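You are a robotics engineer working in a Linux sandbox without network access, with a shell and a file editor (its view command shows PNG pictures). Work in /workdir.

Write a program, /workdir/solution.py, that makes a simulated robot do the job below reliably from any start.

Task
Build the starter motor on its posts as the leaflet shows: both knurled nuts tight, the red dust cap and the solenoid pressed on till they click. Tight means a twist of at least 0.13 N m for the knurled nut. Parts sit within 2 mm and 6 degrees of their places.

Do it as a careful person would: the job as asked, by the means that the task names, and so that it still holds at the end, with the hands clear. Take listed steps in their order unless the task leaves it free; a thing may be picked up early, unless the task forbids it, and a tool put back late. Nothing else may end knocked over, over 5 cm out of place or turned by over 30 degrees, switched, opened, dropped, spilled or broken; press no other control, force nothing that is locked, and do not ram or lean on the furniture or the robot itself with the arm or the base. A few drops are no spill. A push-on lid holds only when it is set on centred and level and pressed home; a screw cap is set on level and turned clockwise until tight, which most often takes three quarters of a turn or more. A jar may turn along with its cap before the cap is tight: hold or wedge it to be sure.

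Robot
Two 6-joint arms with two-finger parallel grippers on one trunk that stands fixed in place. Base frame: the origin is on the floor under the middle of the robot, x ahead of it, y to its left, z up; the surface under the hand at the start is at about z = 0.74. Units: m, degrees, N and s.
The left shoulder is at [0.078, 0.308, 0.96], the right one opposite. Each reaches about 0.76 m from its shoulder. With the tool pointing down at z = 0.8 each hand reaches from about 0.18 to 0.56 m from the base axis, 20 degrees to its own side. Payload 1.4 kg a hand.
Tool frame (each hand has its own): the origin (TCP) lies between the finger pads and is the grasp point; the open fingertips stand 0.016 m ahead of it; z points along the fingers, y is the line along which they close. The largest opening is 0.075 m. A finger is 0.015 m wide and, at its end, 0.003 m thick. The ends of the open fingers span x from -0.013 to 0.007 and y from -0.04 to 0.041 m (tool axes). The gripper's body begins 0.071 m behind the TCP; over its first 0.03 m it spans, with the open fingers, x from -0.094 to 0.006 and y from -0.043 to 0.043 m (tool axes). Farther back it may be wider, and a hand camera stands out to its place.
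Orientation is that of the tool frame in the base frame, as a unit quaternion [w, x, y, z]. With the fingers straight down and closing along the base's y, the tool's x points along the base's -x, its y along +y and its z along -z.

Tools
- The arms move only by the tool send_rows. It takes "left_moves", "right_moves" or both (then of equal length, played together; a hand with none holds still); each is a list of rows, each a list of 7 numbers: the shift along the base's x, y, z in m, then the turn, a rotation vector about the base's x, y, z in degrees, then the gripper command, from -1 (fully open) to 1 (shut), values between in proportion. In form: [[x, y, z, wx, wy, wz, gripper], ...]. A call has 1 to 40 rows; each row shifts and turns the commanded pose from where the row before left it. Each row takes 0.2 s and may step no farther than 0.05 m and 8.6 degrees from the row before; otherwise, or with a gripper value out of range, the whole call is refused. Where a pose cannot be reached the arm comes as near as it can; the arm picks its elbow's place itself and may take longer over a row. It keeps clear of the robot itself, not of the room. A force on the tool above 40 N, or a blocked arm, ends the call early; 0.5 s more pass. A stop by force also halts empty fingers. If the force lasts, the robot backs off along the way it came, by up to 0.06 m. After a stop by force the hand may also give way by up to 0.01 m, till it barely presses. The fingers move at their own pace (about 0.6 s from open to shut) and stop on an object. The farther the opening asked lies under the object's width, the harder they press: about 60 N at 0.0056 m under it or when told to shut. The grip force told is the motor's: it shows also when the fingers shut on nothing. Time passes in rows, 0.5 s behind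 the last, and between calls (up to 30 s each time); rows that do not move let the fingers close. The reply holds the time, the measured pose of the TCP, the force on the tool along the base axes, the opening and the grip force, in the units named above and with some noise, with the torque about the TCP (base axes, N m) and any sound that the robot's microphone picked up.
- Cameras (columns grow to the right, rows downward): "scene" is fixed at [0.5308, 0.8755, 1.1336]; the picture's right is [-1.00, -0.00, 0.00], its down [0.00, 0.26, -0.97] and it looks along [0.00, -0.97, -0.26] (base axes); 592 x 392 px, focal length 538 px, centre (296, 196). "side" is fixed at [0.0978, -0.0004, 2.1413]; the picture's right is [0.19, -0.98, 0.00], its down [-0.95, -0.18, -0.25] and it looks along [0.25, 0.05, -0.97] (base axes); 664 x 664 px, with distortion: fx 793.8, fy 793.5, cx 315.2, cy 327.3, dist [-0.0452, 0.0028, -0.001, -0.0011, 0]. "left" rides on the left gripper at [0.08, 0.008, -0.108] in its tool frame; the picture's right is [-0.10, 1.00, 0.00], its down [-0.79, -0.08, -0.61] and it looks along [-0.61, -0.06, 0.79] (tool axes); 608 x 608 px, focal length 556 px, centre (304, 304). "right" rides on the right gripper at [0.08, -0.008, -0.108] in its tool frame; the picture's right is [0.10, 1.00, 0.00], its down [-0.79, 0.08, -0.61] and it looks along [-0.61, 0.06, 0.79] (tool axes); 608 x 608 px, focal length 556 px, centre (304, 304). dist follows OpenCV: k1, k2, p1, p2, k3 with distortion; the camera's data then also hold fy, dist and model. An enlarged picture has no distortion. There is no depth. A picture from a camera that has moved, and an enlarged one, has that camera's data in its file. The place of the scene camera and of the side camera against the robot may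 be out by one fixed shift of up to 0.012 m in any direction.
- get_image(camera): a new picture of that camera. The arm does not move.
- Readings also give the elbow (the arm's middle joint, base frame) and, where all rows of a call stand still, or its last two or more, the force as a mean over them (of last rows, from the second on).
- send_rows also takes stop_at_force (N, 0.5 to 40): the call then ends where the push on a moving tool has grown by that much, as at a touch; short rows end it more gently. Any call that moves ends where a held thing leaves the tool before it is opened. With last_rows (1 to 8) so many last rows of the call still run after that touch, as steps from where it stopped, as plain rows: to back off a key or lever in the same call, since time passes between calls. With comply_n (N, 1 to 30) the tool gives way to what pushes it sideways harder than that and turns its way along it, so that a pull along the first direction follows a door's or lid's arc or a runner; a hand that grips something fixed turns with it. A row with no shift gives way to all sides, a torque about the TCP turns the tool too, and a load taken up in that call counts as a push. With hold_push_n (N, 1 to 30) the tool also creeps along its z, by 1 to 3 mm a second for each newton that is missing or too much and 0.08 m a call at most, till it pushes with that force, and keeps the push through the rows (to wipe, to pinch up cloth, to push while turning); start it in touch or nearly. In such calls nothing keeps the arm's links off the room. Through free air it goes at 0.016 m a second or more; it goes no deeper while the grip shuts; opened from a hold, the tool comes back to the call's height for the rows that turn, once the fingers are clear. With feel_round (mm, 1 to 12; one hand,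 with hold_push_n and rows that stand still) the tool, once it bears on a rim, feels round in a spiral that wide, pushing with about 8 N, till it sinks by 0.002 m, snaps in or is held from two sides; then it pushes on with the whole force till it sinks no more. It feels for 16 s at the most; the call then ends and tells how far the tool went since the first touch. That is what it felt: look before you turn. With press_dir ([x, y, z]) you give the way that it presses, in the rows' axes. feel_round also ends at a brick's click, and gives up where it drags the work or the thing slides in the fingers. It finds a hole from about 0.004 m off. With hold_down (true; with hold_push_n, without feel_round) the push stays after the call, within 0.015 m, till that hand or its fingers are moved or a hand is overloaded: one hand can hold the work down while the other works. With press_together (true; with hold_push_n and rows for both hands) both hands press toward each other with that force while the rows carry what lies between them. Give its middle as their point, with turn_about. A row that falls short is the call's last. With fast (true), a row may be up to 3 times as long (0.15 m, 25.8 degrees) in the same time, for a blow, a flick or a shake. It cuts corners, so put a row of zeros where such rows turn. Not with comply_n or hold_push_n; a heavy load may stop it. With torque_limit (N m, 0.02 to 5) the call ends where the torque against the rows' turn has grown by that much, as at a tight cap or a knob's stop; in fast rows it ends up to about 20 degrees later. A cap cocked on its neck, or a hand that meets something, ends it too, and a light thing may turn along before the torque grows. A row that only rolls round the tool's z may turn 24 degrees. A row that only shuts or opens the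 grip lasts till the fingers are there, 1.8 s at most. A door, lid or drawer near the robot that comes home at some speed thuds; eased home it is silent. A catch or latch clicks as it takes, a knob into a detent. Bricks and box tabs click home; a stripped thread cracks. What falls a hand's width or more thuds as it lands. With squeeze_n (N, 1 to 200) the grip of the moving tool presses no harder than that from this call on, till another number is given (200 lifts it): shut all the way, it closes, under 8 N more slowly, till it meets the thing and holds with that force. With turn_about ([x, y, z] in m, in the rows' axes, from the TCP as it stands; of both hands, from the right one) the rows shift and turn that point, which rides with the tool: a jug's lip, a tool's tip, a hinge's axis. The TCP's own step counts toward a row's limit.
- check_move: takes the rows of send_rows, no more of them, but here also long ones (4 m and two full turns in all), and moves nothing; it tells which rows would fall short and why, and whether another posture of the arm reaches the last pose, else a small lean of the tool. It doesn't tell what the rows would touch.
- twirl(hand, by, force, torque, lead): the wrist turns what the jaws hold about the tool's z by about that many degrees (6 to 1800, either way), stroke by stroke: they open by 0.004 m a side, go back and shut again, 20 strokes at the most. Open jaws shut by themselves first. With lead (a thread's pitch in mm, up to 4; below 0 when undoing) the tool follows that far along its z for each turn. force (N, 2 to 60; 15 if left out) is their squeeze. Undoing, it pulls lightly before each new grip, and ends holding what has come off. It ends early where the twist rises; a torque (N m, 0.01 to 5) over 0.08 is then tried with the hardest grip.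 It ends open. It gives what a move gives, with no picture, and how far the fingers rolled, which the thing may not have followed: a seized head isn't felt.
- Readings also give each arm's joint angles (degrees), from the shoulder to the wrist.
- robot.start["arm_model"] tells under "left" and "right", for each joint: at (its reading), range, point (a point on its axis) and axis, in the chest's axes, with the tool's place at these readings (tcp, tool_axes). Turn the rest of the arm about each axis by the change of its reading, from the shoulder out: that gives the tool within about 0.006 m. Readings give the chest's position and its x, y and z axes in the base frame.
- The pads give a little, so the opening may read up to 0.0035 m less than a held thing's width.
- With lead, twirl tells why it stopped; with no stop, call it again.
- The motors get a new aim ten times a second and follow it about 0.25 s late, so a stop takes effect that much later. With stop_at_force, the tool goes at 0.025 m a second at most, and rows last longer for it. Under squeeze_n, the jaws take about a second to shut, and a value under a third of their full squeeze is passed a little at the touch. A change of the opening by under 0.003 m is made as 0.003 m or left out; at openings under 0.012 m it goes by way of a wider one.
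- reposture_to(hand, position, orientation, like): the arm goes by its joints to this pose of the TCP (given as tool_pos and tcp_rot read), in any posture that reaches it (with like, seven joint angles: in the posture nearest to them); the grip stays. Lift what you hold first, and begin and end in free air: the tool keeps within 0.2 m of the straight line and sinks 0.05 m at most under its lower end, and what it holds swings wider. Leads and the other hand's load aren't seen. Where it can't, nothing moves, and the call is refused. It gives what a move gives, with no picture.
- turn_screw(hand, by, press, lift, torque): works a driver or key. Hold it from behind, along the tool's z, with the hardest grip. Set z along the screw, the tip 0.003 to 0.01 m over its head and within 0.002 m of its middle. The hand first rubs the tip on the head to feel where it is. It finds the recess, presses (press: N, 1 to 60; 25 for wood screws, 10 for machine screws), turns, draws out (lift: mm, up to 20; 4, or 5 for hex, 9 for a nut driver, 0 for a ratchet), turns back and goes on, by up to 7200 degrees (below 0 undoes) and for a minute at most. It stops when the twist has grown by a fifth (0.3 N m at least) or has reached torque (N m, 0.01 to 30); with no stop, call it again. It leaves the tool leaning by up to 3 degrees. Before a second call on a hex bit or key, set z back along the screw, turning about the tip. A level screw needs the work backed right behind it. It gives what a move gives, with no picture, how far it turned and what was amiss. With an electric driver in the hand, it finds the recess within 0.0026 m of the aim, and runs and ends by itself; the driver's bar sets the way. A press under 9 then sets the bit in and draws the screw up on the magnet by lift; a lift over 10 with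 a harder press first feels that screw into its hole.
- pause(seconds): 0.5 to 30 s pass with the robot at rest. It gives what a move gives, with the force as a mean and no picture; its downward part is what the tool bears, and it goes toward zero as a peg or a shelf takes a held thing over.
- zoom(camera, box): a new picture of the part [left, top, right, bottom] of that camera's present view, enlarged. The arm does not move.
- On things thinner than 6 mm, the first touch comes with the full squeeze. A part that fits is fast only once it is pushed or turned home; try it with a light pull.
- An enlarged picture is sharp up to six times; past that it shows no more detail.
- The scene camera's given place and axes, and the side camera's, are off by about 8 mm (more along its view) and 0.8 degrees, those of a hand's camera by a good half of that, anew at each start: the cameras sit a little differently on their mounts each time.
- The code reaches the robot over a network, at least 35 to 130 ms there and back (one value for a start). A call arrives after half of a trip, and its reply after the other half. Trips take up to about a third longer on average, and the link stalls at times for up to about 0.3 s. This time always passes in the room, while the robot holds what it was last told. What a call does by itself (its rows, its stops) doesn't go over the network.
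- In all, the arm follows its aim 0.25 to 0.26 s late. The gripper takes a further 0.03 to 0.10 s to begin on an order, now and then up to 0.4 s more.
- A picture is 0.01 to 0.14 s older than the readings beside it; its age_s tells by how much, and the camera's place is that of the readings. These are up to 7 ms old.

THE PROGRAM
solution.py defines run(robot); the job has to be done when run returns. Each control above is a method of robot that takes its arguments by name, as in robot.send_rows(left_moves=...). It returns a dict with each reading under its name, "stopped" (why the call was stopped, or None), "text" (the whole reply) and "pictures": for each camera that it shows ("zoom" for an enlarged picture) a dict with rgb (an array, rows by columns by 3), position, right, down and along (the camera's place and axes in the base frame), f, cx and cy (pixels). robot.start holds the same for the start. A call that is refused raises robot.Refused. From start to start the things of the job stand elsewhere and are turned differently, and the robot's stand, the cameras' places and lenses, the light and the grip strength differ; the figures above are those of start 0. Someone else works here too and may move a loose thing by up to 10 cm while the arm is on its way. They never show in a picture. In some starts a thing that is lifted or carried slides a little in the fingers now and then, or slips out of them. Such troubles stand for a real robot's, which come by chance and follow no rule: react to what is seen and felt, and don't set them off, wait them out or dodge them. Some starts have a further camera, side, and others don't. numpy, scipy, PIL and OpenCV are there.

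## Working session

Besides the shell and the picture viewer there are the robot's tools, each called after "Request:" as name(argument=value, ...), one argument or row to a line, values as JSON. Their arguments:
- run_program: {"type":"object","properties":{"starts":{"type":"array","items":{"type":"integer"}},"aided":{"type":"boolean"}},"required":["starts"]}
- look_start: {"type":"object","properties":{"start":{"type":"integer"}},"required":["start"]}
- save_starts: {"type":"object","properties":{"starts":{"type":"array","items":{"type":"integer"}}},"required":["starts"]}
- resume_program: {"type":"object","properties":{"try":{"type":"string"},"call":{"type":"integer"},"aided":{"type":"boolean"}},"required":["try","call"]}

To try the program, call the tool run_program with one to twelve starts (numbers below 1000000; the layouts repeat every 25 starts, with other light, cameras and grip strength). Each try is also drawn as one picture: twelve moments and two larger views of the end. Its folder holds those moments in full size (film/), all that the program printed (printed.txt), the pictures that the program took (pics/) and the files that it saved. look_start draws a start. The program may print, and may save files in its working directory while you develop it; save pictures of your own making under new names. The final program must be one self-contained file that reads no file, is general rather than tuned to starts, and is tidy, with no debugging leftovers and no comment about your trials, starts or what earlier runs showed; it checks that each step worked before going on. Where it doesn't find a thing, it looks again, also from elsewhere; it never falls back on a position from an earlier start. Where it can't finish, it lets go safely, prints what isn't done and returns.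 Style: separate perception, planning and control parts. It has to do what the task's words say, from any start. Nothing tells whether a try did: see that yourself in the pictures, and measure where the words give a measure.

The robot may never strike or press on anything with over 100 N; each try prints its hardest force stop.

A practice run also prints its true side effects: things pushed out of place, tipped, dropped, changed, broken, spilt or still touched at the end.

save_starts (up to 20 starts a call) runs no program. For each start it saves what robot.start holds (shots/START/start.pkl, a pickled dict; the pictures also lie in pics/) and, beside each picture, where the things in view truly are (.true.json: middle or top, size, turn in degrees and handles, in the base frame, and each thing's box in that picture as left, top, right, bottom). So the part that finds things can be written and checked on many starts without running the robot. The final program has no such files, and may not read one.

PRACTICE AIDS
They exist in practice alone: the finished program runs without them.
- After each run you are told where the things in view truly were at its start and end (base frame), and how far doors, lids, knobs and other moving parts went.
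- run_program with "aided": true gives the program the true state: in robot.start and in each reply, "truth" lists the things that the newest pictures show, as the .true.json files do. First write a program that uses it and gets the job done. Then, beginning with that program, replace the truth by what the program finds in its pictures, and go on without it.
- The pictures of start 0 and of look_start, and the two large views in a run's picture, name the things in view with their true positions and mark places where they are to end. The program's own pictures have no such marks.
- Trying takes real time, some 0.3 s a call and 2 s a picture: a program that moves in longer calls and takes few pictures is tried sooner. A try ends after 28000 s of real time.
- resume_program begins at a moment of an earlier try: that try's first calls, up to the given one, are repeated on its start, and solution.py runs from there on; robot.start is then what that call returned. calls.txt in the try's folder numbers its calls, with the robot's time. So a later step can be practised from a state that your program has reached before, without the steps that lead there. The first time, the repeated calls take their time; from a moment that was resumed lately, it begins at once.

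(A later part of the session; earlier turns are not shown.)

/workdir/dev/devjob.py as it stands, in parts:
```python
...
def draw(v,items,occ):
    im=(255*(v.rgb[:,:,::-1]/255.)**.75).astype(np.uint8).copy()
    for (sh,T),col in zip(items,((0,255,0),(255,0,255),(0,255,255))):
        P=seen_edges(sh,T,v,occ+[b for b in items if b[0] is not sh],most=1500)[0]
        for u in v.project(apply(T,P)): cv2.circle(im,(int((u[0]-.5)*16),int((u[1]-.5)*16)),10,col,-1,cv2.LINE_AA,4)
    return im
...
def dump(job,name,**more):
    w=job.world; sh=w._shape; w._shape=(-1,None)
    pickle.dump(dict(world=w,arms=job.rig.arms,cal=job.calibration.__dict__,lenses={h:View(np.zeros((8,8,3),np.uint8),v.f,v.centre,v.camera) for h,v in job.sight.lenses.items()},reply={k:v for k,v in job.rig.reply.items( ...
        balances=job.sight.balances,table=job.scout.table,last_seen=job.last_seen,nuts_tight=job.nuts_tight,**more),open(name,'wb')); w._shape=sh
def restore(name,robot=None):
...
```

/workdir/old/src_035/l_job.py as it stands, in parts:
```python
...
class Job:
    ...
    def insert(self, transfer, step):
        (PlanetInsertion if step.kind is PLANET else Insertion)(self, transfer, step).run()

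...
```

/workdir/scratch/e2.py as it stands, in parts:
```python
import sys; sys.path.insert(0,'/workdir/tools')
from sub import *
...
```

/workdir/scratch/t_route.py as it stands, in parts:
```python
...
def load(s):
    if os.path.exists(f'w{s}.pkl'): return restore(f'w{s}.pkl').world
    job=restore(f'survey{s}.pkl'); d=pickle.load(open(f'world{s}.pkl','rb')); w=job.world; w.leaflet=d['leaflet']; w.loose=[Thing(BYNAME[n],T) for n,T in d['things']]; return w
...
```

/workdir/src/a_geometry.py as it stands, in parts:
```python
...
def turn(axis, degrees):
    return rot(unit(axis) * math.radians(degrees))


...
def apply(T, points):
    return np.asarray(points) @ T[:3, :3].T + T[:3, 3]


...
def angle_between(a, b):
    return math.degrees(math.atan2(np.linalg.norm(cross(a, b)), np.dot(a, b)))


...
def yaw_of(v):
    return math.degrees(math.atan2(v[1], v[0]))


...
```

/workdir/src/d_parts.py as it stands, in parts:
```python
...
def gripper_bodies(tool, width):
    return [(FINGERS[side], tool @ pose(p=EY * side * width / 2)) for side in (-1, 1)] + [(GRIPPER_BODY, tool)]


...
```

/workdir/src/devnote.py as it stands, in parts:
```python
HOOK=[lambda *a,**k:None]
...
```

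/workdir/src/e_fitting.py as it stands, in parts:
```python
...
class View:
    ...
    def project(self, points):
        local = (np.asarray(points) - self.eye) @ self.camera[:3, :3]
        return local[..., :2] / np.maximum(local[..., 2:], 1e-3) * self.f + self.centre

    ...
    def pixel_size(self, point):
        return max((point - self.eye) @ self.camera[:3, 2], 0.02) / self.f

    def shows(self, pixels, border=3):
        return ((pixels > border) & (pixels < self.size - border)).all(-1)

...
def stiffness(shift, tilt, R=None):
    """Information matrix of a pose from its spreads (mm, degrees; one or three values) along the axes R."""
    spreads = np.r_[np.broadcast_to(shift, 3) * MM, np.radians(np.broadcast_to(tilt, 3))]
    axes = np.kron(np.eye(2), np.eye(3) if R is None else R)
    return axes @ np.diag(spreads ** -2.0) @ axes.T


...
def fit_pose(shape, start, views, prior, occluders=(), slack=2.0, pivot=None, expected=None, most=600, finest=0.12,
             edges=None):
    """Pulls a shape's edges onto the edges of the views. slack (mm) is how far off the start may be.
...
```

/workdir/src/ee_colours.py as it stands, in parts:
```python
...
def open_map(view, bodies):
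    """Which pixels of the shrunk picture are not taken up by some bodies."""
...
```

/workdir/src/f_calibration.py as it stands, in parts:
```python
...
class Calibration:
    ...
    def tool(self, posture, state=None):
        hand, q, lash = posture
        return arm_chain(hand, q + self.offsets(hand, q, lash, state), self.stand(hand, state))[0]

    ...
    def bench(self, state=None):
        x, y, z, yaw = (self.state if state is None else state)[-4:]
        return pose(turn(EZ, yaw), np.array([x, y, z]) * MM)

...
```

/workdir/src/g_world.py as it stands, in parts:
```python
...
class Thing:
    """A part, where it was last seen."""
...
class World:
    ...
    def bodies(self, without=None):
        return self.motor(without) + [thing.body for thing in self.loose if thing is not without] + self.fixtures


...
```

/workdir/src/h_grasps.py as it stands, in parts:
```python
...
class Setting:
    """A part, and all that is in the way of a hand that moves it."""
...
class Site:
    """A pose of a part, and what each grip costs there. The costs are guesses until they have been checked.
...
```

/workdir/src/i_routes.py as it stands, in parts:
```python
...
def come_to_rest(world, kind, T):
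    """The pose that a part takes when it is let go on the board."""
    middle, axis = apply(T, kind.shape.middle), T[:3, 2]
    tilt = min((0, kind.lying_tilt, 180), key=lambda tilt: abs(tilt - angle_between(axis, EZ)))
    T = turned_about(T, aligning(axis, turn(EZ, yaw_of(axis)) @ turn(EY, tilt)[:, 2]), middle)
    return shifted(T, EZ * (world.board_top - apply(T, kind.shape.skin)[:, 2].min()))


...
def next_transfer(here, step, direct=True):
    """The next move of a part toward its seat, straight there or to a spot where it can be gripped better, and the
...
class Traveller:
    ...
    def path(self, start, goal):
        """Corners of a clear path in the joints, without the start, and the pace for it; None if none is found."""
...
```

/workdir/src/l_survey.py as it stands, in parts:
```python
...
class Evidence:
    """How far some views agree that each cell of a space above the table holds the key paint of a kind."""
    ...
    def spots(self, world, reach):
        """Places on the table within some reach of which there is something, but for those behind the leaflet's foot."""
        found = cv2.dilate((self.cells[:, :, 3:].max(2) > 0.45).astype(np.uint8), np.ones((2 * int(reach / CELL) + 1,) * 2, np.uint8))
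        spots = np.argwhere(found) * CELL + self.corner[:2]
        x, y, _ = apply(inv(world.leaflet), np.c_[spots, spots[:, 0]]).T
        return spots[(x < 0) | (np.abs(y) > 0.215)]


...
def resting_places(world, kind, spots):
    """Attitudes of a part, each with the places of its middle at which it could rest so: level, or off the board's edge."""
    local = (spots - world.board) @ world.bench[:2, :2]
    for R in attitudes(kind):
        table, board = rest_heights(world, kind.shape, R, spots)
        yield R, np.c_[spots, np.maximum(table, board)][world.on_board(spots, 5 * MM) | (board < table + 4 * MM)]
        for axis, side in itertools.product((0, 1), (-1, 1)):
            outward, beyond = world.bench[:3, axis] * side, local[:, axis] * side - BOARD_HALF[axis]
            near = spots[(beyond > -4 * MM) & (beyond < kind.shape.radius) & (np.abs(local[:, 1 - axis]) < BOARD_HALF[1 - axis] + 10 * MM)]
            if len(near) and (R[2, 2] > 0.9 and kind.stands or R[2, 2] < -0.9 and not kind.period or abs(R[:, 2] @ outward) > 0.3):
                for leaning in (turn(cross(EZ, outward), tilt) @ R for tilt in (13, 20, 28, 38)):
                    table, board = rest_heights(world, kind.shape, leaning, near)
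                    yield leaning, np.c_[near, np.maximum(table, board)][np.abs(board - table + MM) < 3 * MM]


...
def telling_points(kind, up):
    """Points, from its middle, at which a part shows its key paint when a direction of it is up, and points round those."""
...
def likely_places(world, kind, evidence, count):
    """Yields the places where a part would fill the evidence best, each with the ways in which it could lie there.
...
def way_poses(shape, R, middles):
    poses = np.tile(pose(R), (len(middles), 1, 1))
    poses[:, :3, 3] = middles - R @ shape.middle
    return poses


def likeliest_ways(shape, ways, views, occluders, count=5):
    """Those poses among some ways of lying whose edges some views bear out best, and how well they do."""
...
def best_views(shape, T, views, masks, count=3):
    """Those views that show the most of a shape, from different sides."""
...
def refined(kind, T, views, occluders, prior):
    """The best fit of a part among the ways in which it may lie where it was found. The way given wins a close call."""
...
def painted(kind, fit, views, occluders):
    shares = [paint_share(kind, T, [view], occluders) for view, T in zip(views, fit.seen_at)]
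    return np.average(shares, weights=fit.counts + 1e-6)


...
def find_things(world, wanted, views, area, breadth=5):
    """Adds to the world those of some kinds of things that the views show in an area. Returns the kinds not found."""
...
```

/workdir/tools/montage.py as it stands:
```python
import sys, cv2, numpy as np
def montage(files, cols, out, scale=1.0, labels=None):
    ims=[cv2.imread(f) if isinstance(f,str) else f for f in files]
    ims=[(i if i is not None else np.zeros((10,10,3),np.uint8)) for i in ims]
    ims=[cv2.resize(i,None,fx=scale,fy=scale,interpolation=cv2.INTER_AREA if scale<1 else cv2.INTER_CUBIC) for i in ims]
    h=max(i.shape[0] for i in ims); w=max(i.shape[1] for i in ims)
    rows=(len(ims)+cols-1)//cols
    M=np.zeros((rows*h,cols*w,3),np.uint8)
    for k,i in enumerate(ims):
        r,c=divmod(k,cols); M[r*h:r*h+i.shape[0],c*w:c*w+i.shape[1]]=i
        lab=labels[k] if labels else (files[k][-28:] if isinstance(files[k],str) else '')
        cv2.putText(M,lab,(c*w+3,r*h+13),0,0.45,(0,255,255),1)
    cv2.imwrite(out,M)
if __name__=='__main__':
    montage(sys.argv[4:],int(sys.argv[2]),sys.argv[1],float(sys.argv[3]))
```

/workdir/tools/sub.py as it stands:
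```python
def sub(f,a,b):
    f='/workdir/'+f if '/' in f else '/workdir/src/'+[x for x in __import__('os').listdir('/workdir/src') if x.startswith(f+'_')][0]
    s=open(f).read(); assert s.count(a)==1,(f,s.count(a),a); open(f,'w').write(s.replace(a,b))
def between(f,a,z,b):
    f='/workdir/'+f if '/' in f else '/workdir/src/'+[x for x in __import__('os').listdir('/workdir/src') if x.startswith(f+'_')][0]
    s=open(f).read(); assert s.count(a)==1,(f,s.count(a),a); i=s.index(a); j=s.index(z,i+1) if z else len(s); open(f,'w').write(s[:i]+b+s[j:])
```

```bash
cd /workdir/scratch; cat > t_find.py <<'EOF'
"""t_find.py RUN/findNNN.pkl : redo a search, show the views round the result"""
import sys; sys.path.insert(0,'/workdir/dev')
from devjob import *
job=restore('/workdir/runs/'+sys.argv[1]); w=job.world; d=job.saved; V=d['views']; before=list(w.loose)
for v in V: v.hands=gripper_bodies(job.calibration.tool(v.posture),FULL_OPENING)
kinds=d['kinds']; print([k.name for k in kinds],len(V),'bench',w.bench[:3,3],'board',w.board)
devnote.HOOK[0]=lambda tag,views=(),shapes=(),**kw: print(tag,{k:(x.scores if k=='fit' else x) for k,x in kw.items()})
print(find_things(w,kinds,V,d['area']))
ims=[]
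for t in w.loose:
    if t in before: continue
    print(t.kind.name,t.score,t.middle/MM,t.T[:3,2])
    p=t.middle
    for v in V:
        u=v.project(p)
        if v.shows(u,30):
            h=70*MM/v.pixel_size(p); S=350; A=np.array([[S/2/h,0,S/2-u[0]*S/2/h],[0,S/2/h,S/2-u[1]*S/2/h]])
            ims.append(cv2.warpAffine(draw(v,[(t.kind.shape,t.T)],[]),A,(S,S),flags=cv2.INTER_CUBIC))
ims=ims[:8]
while len(ims)%4: ims.append(np.zeros_like(ims[0]))
cv2.imwrite('o.jpg',np.vstack([np.hstack(ims[i:i+4]) for i in range(0,len(ims),4)]))
EOF
python3 t_find.py 041_start43/find141.pkl; grep -i carrier ../runs/041_start43/calls.txt | head -3
```

```text
['planet carrier'] 7 bench [0.38 0.01 0.75] board [ 0.4 -0. ]
candidate {'kind': 'planet carrier', 'merit': np.float64(0.17), 'credit': np.float64(0.37), 'at': array([527.69, 109.5 , 762.79]), 'fit': array([0.39, 0.39, 0.33])}
candidate {'kind': 'planet carrier', 'merit': np.float64(0.11), 'credit': np.float64(0.38), 'at': array([627.38,  11.87, 773.41]), 'fit': array([0.38])}
candidate {'kind': 'planet carrier', 'merit': np.float64(0.11), 'credit': np.float64(0.05), 'at': array([565.51, 115.38, 757.89]), 'fit': array([0.25, 0.16, 0.14])}
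[]
planet carrier 0.37653035397117557 [627.38  11.87 773.58] [0.09 0.01 1.  ]
```

View /workdir/scratch/o.jpg

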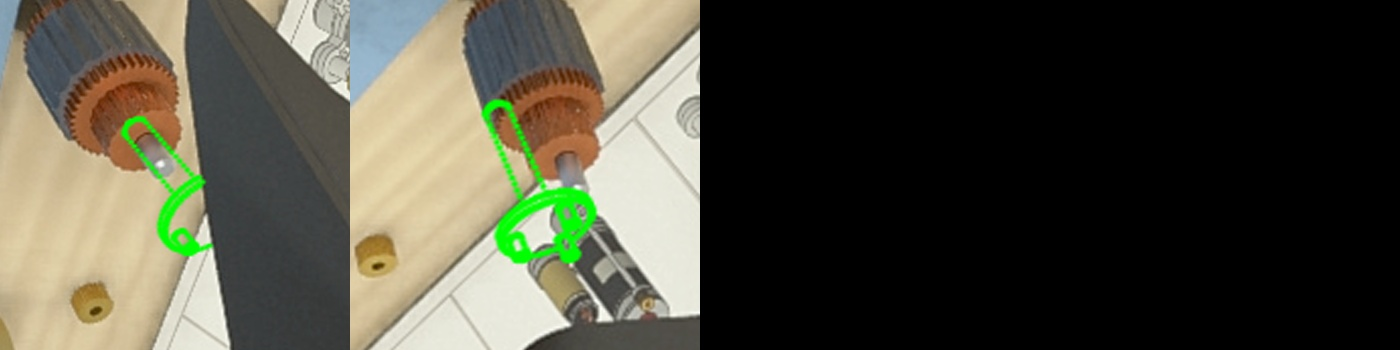

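```bash
cd /workdir/scratch; cat > t_at.py <<'EOF'
"""t_at.py RUN/findNNN.pkl x y z half"""
import sys; sys.path.insert(0,'/workdir/dev')
from devjob import *
ims=[]
for f in sys.argv[1].split(','):
  job=restore('/workdir/runs/'+f); V=job.saved['views']; p=np.array(list(map(float,sys.argv[2:5])))*MM
  for v in V:
    u=v.project(p)
    if v.shows(u,30):
        h=float(sys.argv[5])*MM/v.pixel_size(p); S=350; A=np.array([[S/2/h,0,S/2-u[0]*S/2/h],[0,S/2/h,S/2-u[1]*S/2/h]])
        ims.append(cv2.warpAffine(draw(v,[],[]),A,(S,S),flags=cv2.INTER_CUBIC))
ims=ims[:8]
while len(ims)%4: ims.append(np.zeros_like(ims[0]))
cv2.imwrite('o.jpg',np.vstack([np.hstack(ims[i:i+4]) for i in range(0,len(ims),4)]))
EOF
python3 t_at.py 041_start43/find141.pkl,041_start43/find268.pkl 527 109 763 60
```

```text
(no output)
```

View /workdir/scratch/o.jpg

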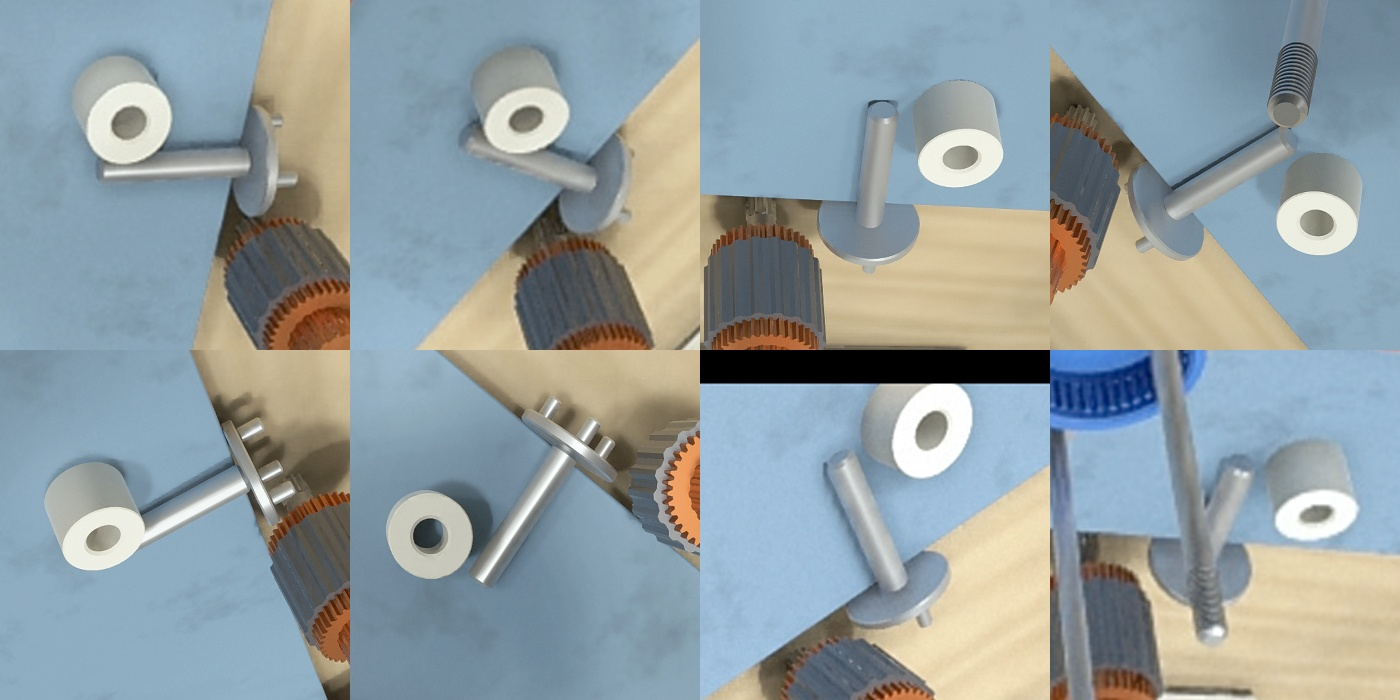

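```bash
cd /workdir/scratch; cat > t_c43.py <<'EOF'
import sys; sys.path.insert(0,'/workdir/dev')
from devjob import *
job=restore('/workdir/runs/041_start43/find141.pkl'); w=job.world; d=job.saved; V=d['views']; kind=CARRIER; shape=kind.shape
for v in V: v.hands=gripper_bodies(job.calibration.tool(v.posture),FULL_OPENING)
known=[b for b in w.bodies() if b[0] is not LEAFLET]; masks=[open_map(v,known) for v in V]
ev=Evidence(kind,V,masks,d['area'],w.board_top-BOARD_THICKNESS); occ=w.bodies(); prior=stiffness((4, 4, 1), (6, 6, 15))
for ways in likely_places(w,kind,ev,6):
    R,m,me=ways[0]; print('place',m[me.argmax()]/MM,me.max(),len(ways))
    if np.linalg.norm(m[me.argmax()][:2]-[.527,.109])>.03: continue
    poses = [way_poses(shape, R, middles)[merits.argmax()] for R, middles, merits in ways[:4]]
    near = best_views(shape, poses[0], V, masks)
    for R,m,me in ways[:30]: print('   ',round(angle_between(R[:,2],EZ)),round(yaw_of(R[:,2])),(m[me.argmax()]/MM).round(),me.max().round(2),len(m))
    merit,starts=likeliest_ways(shape,ways,near,occ)
    for T in starts:
        f=fit_pose(shape,T,near,prior,occ,2.5,most=200); print(round(angle_between(T[:3,2],EZ)),round(yaw_of(T[:3,2])),apply(T,shape.middle)/MM,'->',round(angle_between(f.T[:3,2],EZ)),round(yaw_of(f.T[:3,2])),apply(f.T,shape.middle)/MM,f.scores)
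    best=[]
    for dx in range(-8,9,4):
      for yaw in range(-30,31,10):
       for z in (758,762):
        T=way_poses(shape,turn(EZ,yaw)@turn(EY,89),np.array([[527+dx,109,z]])*MM)[0]
        f=fit_pose(shape,T,near,prior,occ,4,most=200); best.append((f.score,f))
    f=max(best,key=lambda b:b[0])[1]; f=refined(kind,f.T,near,occ,prior)
    print('best',round(angle_between(f.T[:3,2],EZ)),round(yaw_of(f.T[:3,2])),apply(f.T,shape.middle)/MM,f.scores,painted(kind,f,near,occ),ev.at(apply(f.T,shape.middle)[None],telling_points(kind,tuple(f.T[2,:3].round()))[0]@f.T[:3,:3].T))
    pickle.dump(f.T,open('c43.pkl','wb'))
    ims=[]
    for v,T in zip(near,f.seen_at):
        p=apply(T,shape.middle); u=v.project(p);h=60*MM/v.pixel_size(p); S=460; A=np.array([[S/2/h,0,S/2-u[0]*S/2/h],[0,S/2/h,S/2-u[1]*S/2/h]])
        ims.append(cv2.warpAffine(draw(v,[(shape,T)],[]),A,(S,S),flags=cv2.INTER_CUBIC))
    cv2.imwrite('o.jpg',np.hstack(ims))
EOF
python3 t_c43.py
```

```text
place [531.43 113.7  764.36] 0.35001695 30
    76 0 [531. 114. 764.] 0.35 76
    76 10 [534. 116. 764.] 0.34 83
    76 -10 [534. 109. 764.] 0.33 76
    76 170 [516. 114. 765.] 0.31 80
    76 20 [529. 116. 765.] 0.26 79
    76 180 [514. 111. 765.] 0.25 75
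    76 -20 [544. 109. 764.] 0.24 78
    76 160 [526. 116. 765.] 0.24 75
    76 -30 [539. 111. 764.] 0.24 58
    76 140 [541. 116. 765.] 0.23 68
    76 -170 [541. 114. 765.] 0.23 73
    76 130 [534. 116. 765.] 0.22 44
    76 -40 [541. 114. 764.] 0.21 39
    76 150 [529. 116. 765.] 0.21 84
    76 120 [549. 111. 765.] 0.21 29
    76 110 [549. 109. 765.] 0.19 33
    76 -160 [549. 119. 765.] 0.19 74
    76 -50 [549. 109. 764.] 0.19 14
    76 30 [529. 116. 765.] 0.18 62
    76 -120 [549. 119. 765.] 0.17 12
    76 40 [544. 121. 764.] 0.16 45
    76 100 [549. 114. 765.] 0.16 21
    76 90 [549. 114. 765.] 0.16 12
    76 70 [549. 114. 764.] 0.15 5
    76 -110 [549. 109. 765.] 0.15 10
    76 -130 [549. 114. 765.] 0.15 8
    76 -60 [549. 109. 764.] 0.15 5
    76 -140 [549. 116. 765.] 0.15 13
    76 -150 [549. 111. 765.] 0.14 30
    76 60 [529. 121. 765.] 0.13 13
76 0 [528.93 111.2  764.36] -> 82 1 [527.87 109.67 763.19] [0.28 0.27 0.32]
76 10 [533.93 116.2  764.36] -> 77 8 [533.11 116.4  763.9 ] [0.26 0.11 0.16]
76 -10 [533.93 108.7  764.36] -> 78 -8 [533.17 108.35 763.41] [0.3  0.17 0.21]
76 20 [531.43 116.2  764.36] -> 75 19 [531.94 116.36 764.27] [0.18 0.18 0.14]
76 160 [526.43 116.2  764.93] -> 74 162 [525.68 117.87 764.93] [0.18 0.11 0.14]
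best 88 4 [533.77 110.89 759.42] [0.57 0.66 0.71] 0.9055272311178485 [0.72]
place [561.43 111.2  758.34] 0.29483783 30
place [631.43   6.2  773.46] 0.2564139 1
place [623.93  71.2  773.46] 0.22535086 1
place [553.93 123.7  785.46] 0.2245358 1
place [633.93 178.7  773.46] 0.22277871 1
```

View /workdir/scratch/o.jpg

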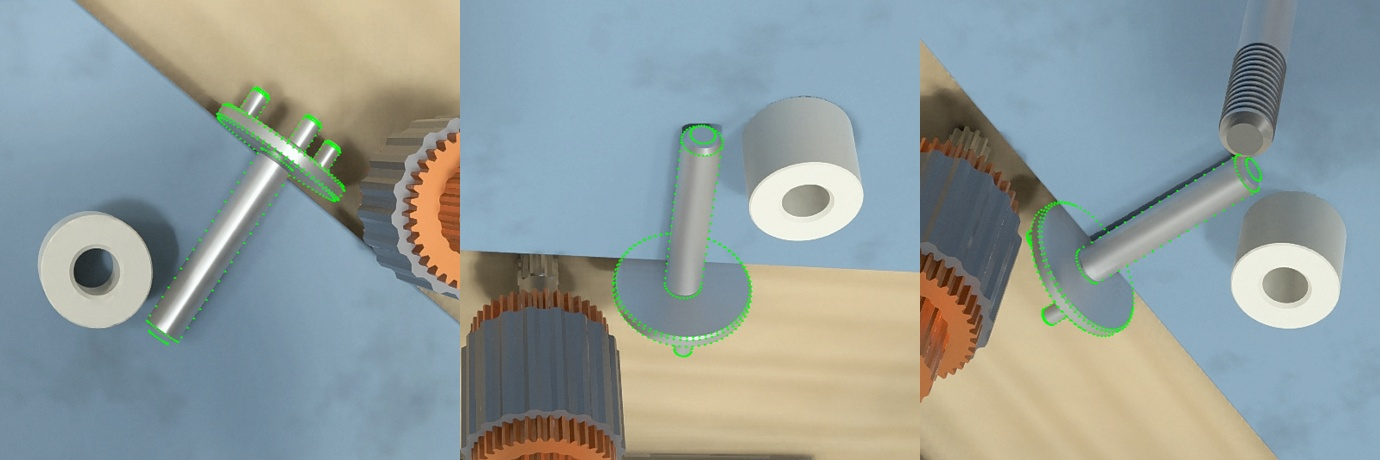

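```bash
cd /workdir; python3 - <<'EOF'
import sys; sys.path.insert(0,'/workdir/tools')
from sub import *
sub('l','''            near = spots[(beyond > -4 * MM) & (beyond < kind.shape.radius) & (np.abs(local[:, 1 - axis]) < BOARD_HALF[1 - axis] + 10 * MM)]
''','''            within = kind.shape.radius if kind is CARRIER else 4 * MM
            near = spots[(beyond > -within) & (beyond < kind.shape.radius) & (np.abs(local[:, 1 - axis]) < BOARD_HALF[1 - axis] + 10 * MM)]
''')
EOF
cd scratch; python3 t_find.py 041_start43/find141.pkl; cat > t_c43b.py <<'EOF'
from t_route import *
w=restore('/workdir/runs/041_start43/find141.pkl').world; th=Thing(CARRIER,pickle.load(open('c43.pkl','rb'))); w.loose.append(th); st=STEPS[3]
for n in range(4):
    t=time.time(); tr,c=next_transfer(Site(Setting(w,th),th.T),st); print(tr and (tr.hand,tr.cost,tr.target.step is not None),c,time.time()-t)
    if not tr or tr.target.step: break
    th.T=come_to_rest(w,th.kind,tr.target.T)
EOF
python3 t_c43b.py; cat ../src/i_routes.py
```

```text
['planet carrier'] 7 bench [0.38 0.01 0.75] board [ 0.4 -0. ]
candidate {'kind': 'planet carrier', 'merit': np.float64(0.25), 'credit': np.float64(0.67), 'at': array([534.11, 111.04, 758.74]), 'fit': array([0.65, 0.72, 0.66])}
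[]
planet carrier 0.6749220708790094 [534.11 111.04 758.02] [1.   0.07 0.04]
None inf 5.529425382614136
from h_grasps import *

REGRIP_COST = 2.5
PATH_MARGIN, ARM_MARGIN = 22 * MM, 22 * MM
STROKE_STEP, NUT_OPENING, NUT_GRIP_LOW, NUT_HEADROOM = 5, 30 * MM, 164 * MM, 35 * MM


def resting_pose(kind, spot, tilt, azimuth, up=-EX):
    """A part on a spot of the ground, its axis tilted toward a heading, with one of its own sides turned up."""
    R = turn(EZ, azimuth) @ turn(EY, tilt) @ turn(EZ, 180 - yaw_of(up))
    T = pose(R, spot - R @ kind.shape.middle)
    return shifted(T, EZ * (spot[2] - apply(T, kind.shape.skin)[:, 2].min()))


def come_to_rest(world, kind, T):
    """The pose that a part takes when it is let go on the board."""
    middle, axis = apply(T, kind.shape.middle), T[:3, 2]
    tilt = min((0, kind.lying_tilt, 180), key=lambda tilt: abs(tilt - angle_between(axis, EZ)))
    T = turned_about(T, aligning(axis, turn(EZ, yaw_of(axis)) @ turn(EY, tilt)[:, 2]), middle)
    return shifted(T, EZ * (world.board_top - apply(T, kind.shape.skin)[:, 2].min()))


def staging_spots(world, thing, shunned):
    """Spots on the board, clear of all and of some more bodies: one near each shoulder and one between them."""
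    cells = np.stack(np.meshgrid(np.arange(-0.15, 0.15, 0.015), np.arange(-0.27, 0.28, 0.015)), -1).reshape(-1, 2)
    spots = np.c_[world.board + cells @ world.bench[:2, :2].T, np.full(len(cells), world.board_top)]
    size = thing.kind.shape.radius
    spots = spots[world.on_board(spots, -size - 8 * MM)]
    room = np.full(len(spots), 0.09)
    for shape, T in world.bodies(without=thing) + list(shunned):
        centres = apply(T, shape.patches()[0][:, 0])
        room = np.minimum(room, np.linalg.norm(spots[:, None, :2] - centres[:, :2], axis=2).min(1) - size - 6 * MM)
    spots, room = spots[room > 10 * MM], room[room > 10 * MM]
    reaches = [np.linalg.norm(spots[:, :2] - SHOULDER[:2] * [1, SIDE[hand]], axis=1) for hand in HANDS]
    wants = [np.abs(reaches[0] - 0.3), np.abs(reaches[1] - 0.3), np.maximum(*reaches)]
    return [spots[k] for k in {int(np.argmin(want - 1.5 * room)) for want in wants if len(spots)}]


def staging_poses(here, lying, shunned=()):
    """Poses to set a part down in, each with the pose in which it comes to rest. A squat part may be let go aslant."""
    kind, poses = here.setting.thing.kind, []
    for spot in staging_spots(here.setting.world, here.setting.thing, shunned):
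        if kind.stands:
            poses += [[resting_pose(kind, spot, 0, a)] * 2 for a in range(0, kind.period or 1, 30)]
        if kind.lying_tilt and lying:
            poses += [[resting_pose(kind, spot, kind.lying_tilt, a, here.up)] * 2 for a in range(0, 360, 45)]
        if isinstance(here, Site) and here.T[2, 2] < -0.6 and not kind.flips:
            poses += [[resting_pose(kind, spot, 180, 0)] * 2]
        if kind in (PLANET, NUT, CAP) and lying:
            poses += [[resting_pose(kind, spot, tilt, a) for tilt in (30, 0)] for a in range(0, 360, 45)]
    return poses


# A carry in one grip, from a source to a target. It leads on from the site where the part then rests.
Leg = namedtuple("Leg", "source target end")


def best_route(legs, starts, goals):
    """The first transfer of the cheapest chain of legs from one of some sites to one of some others, and its cost."""
    costs, settled = {leg: transfer_costs(leg.source, leg.target).min() for leg in legs}, {}
    while True:
        routes, live = {start: (0.0, []) for start in starts}, [leg for leg in legs if np.isfinite(costs[leg])]
        for leg in live * 4:
            so_far, route = routes.get(leg.source, (np.inf, None))
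            if so_far + REGRIP_COST + costs[leg] < routes.get(leg.end, (np.inf,))[0]:
                routes[leg.end] = so_far + REGRIP_COST + costs[leg], route + [leg]
        cost, route = min((routes[goal] for goal in goals if goal in routes), key=lambda found: found[0], default=(np.inf, None))
        if route is None or all(leg in settled for leg in route):
            return route and settled[route[0]], cost
        leg = next(leg for leg in route if leg not in settled)
        settled[leg] = best_transfer(leg.source, leg.target)
        costs[leg] = settled[leg].cost if settled[leg] else np.inf
        for other in live:
            if other not in settled and {other.source, other.target} & {leg.source, leg.target}:
                costs[other] = transfer_costs(other.source, other.target).min()


def legs_from(source, targets):
    """Legs from a source to some pairs of a site and the site that it leads on from, with the source's own grips."""
    return [Leg(source, site if site.grips is source.grips else Site(site.setting, site.T, site.step, source.grips), end)
            for site, end in targets if site is not source]


def next_transfer(here, step, direct=True):
    """The next move of a part toward its seat, straight there or to a spot where it can be gripped better, and the
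    cost of the whole route."""
    setting, held = here.setting, isinstance(here, InHand)
    world, thing = setting.world, setting.thing
    there = Site(setting, world.leaning(step, world.seat(step)), step)
    legs = legs_from(here, [(there, there)] * direct)
    transfer, cost = best_route(legs, [here], [there])
    if cost < (5 if held else 3) * REGRIP_COST:
        return transfer, cost
    stages = []
    for T, rest in staging_poses(here, held or here.T[2, 2] < 0.6 or not thing.kind.stands):
        site = Site(setting, T)
        stages.append((site, next((end for _, end in stages if np.allclose(end.T, rest)), site)))
    legs += legs_from(here, stages)
    for end in dict.fromkeys(end for _, end in stages):
        legs += legs_from(end, [(there, there)] + stages * bool(end.T[2, 2] < 0.9))
    transfer, cost = best_route(legs, [here], [there])
    grips = not held and (transfer is None or transfer.take.cost > 2.5) and spare_grips(here)
    if grips:
        anyhow = Site(setting, thing.T, grips=grips, tight=here.tight)
        transfer, cost = best_route(legs + legs_from(anyhow, [(there, there)] + stages), [here, anyhow], [there])
    return transfer, cost


def way_down(here, shunned=()):
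    """The cheapest way to set a part down anywhere on the board, upright if that can be."""
    for lying, drop in ((False, 0), (True, 0), *[(True, drop) for drop in (7, 15) if isinstance(here, InHand)]):
        poses = [T for T, rest in staging_poses(here, lying, shunned) if T is rest]
        sites = [Site(here.setting, shifted(T, EZ * drop * MM), grips=here.grips) for T in poses]
        transfer = best_route([Leg(here, site, site) for site in sites], [here], sites)[0]
        if transfer:
            return transfer
    return None


def clearing_move(world, thing, step):
    """The move that takes a neighbour out of the way of a part that can't be got at as things lie."""
    def distance(rival):
        return np.linalg.norm((rival.middle - thing.middle)[:2]) + 0.1 * (not rival.kind.stands)

    rest = copy.copy(world)
    for rival in sorted((rival for rival in world.loose if rival is not thing and distance(rival) < 0.3), key=distance):
        rest.loose = [some for some in rest.loose if some is not rival]
        transfer = next_transfer(Site(Setting(rest, thing), thing.T), step)[0]
        if transfer:
            tool = transfer.source.tools(transfer.take.index)
            move = way_down(Site(Setting(world, rival), rival.T), gripper_bodies(tool, FULL_OPENING) + [(CAMERA_BODY, tool)])
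            if move:
                return move
            rest.loose.append(rival)
    return None


def joint_steps(hand, a, b, reach, degrees):
    """Joint angles from a (left out) to b, in steps that move the tool by no more than reach and degrees."""
    count = 1
    while True:
        joints = np.linspace(a, b, count + 1)
        tools = [arm_chain(hand, q)[0] for q in joints]
        worst = max(max(d / reach, angle / degrees) for d, angle in map(gap, tools, tools[1:]))
        if worst <= 1:
            return joints[1:], tools[1:]
        count = max(count + 1, int(count * worst))


class Traveller:
    """An arm as the path planner sees it: its opening, what it holds, and the balls that cover the other arm."""

    def __init__(self, world, hand, width, load, other):
        self.world, self.hand, self.width, self.load, self.other = world, hand, width, load, other
        self.obstacles = world.obstacles()

    def room(self, tools):
        room = np.minimum(self.obstacles.clearance(tools, self.width, self.width, self.load, PATH_MARGIN),
                          ground_clearance(self.world, tools, self.width))
        room = np.min([room, trunk_gap(self.hand, tools) + 10 * MM, self.obstacles.wrist_clearance(self.hand, tools)], 0)
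        if self.load:
            points = transformed(tools @ self.load[1], self.load[0].skin[::15])
            room = np.minimum(room, (points[..., 2] - self.world.ground(points, 10 * MM)).min(1))
        return room

    def arm_gap(self, q):
        balls = arm_balls(self.hand, q)
        if self.load:
            middle = apply(arm_chain(self.hand, q)[0] @ self.load[1], self.load[0].middle)
            balls = np.vstack([balls[0], middle]), np.r_[balls[1], self.load[0].radius]
        return ball_gap(balls, self.other)

    def margin_of(self, corners):
        """The share of the wanted distance that a path keeps; less is wanted toward ends that are tight themselves."""
        steps = [joint_steps(self.hand, a, b, 0.018, 6) for a, b in zip(corners, corners[1:])]
        joints = np.vstack([corners[:1]] + [joints for joints, _ in steps])
        tools = np.array([arm_chain(self.hand, corners[0])[0]] + [tool for _, tools in steps for tool in tools])
        way = np.r_[0, np.cumsum(np.linalg.norm(np.diff(tools[:, :3, 3], axis=0), axis=1))]

        def kept(values, margin):
            eased = np.minimum(values[0] + 0.15 * way, values[-1] + 0.15 * (way[-1] - way)) - 3 * MM
            return np.where(values < eased, values / margin, 1).min()

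        share = kept(self.room(tools), PATH_MARGIN)
        return min(share, kept(np.array([self.arm_gap(q) for q in joints]), ARM_MARGIN)) if share > 0.3 else share

    def lifted(self, q, by):
        """The joints with the hand higher up: straight up where the arm reaches, else swung up from the shoulder."""
        above, margin = solve_joints(self.hand, raised(arm_chain(self.hand, q)[0], EZ * by))
        return above[0] if margin[0] > 4 else np.maximum(q - np.eye(6)[1] * by / (7 * MM), JOINT_LOW + 4)

    def path(self, start, goal):
        """Corners of a clear path in the joints, without the start, and the pace for it; None if none is found."""
        heights = (0, 0.04, 0.08, 0.13, 0.19, 0.26)
        options = []
        for up, down, swing in itertools.product(heights, heights, (0, 15, 35)):
            corners = [start] + [self.lifted(start, up)] * (up > 0) + [self.lifted(goal, down)] * (down > 0) + [goal]
            if swing:
                k = 1 + (up > 0)
                middle = (corners[k - 1] + corners[k]) / 2 + np.array([0, -1, 0.4, 0, 0, 0]) * swing
                corners.insert(k, np.clip(middle, JOINT_LOW + 4, JOINT_HIGH - 4))
            options.append(np.array(corners))
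        options.sort(key=lambda corners: np.abs(np.diff(corners, axis=0) * [1, 1.3, 1, 0.7, 0.7, 0.7]).max(1).sum())
        best, most = None, 0.35
        for corners in options:
            share = self.margin_of(corners)
            if share > 0.99:
                return corners[1:], 1.0
            if share > most + 0.05:
                best, most = (corners[1:], 0.5), share
        return best


def stroke_options(obstacles, axis, hand, tilt):
    """Tool poses all round a nut's axis, counterclockwise and twice over, and their costs for a hand."""
    R = leaning_tool(0, tilt)
    tool = pose(R, -R @ [-1.5, 0, 12] * MM)
    tool = raised(tool, EZ * (NUT_GRIP_LOW - apply(tool, gripper_points(np.array([18 * MM]))[0])[:, 2].min()))
    tools = raised(spins(np.arange(0, 720, STROKE_STEP)) @ tool, axis)
    costs = reach_cost(hand, tools)
    usable = (costs < 2.5) & (obstacles.wrist_clearance(hand, tools) > 5 * MM)
    usable[usable] = obstacles.clearance(tools[usable], 18 * MM, NUT_OPENING, enough=3 * MM) > 1.5 * MM
    usable[1:] &= np.abs(np.diff(solve_joints(hand, tools)[0], axis=0)).max(1) < 4 * STROKE_STEP
    return tools, np.where(usable, costs, np.inf)


def best_stroke(world, axis, nut):
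    """The hand and the clockwise tool poses of the best stroke round a nut's axis, and the pose to come in at."""
    options, obstacles = [], world.obstacles(without=nut)
    for hand, tilt in itertools.product(HANDS, (0, 10, 20, 30, 40)):
        tools, costs = stroke_options(obstacles, axis, hand, tilt)
        headroom = np.minimum(solve_joints(hand, raised(tools, EZ * NUT_HEADROOM))[1], 15)
        for first in np.flatnonzero(np.isfinite(costs[:len(costs) // 2])):
            count = np.r_[np.isfinite(costs[first:first + 220 // STROKE_STEP + 1]), False].argmin()
            rows = np.arange(first, first + count)[::-1]
            if count * STROKE_STEP > 40 and headroom[rows].max() > 5:
                options.append((count * STROKE_STEP - 1.2 * tilt - 30 * costs[rows].mean(), hand, tools[rows], headroom[rows].argmax()))
    return max(options, key=lambda option: option[0])[1:] if options else None


def looking_tools(mount, distances):
    """Tool poses that put the origin in the free part of the hand camera's picture, and the lines of sight."""
    sight = mount[:3, :3] @ unit([0, -0.22, 1])
    tools, lines = [], []
    for elevation, azimuth in itertools.product((20, 30, 40, 50, 60, 70, 80), range(-180, 180, 15)):
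        line = heading(azimuth) * math.cos(math.radians(elevation)) - EZ * math.sin(math.radians(elevation))
        R = frame_from(line, -heading(azimuth)) @ frame_from(sight, EX).T
        for roll, distance in itertools.product(range(-100, 101, 20), distances):
            rolled = turn(line, roll) @ R
            tools.append(pose(rolled, -line * distance - rolled @ mount[:3, 3]))
            lines.append(line * distance)
    return np.array(tools), np.array(lines)


def best_viewpoint(traveller, choices, points, occluders, preference, start):
    """Joints from which a hand's camera sees some points well. preference gives a cost to each line of sight."""
    tools, lines = choices
    target = points.mean(0)
    tools = raised(tools, target)
    joints = solve_joints(traveller.hand, tools)[0]
    costs = reach_cost(traveller.hand, tools) + preference(lines) + np.abs(joints - start).max(1) / 250
    best, best_cost = None, np.inf
    order = np.argsort(costs)[:np.isfinite(costs).sum()]
    for batch in np.array_split(order, len(order) // 40 + 1):
        if not len(batch) or costs[batch[0]] > best_cost:
            break
        for k in batch[traveller.room(tools[batch]) >= PATH_MARGIN]:
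            if costs[k] < best_cost and traveller.arm_gap(joints[k]) > ARM_MARGIN + 10 * MM:
                cost = costs[k] + 3 * hidden(target - lines[k], points, occluders).mean()
                if cost < best_cost:
                    best, best_cost = joints[k], cost
    return best
```

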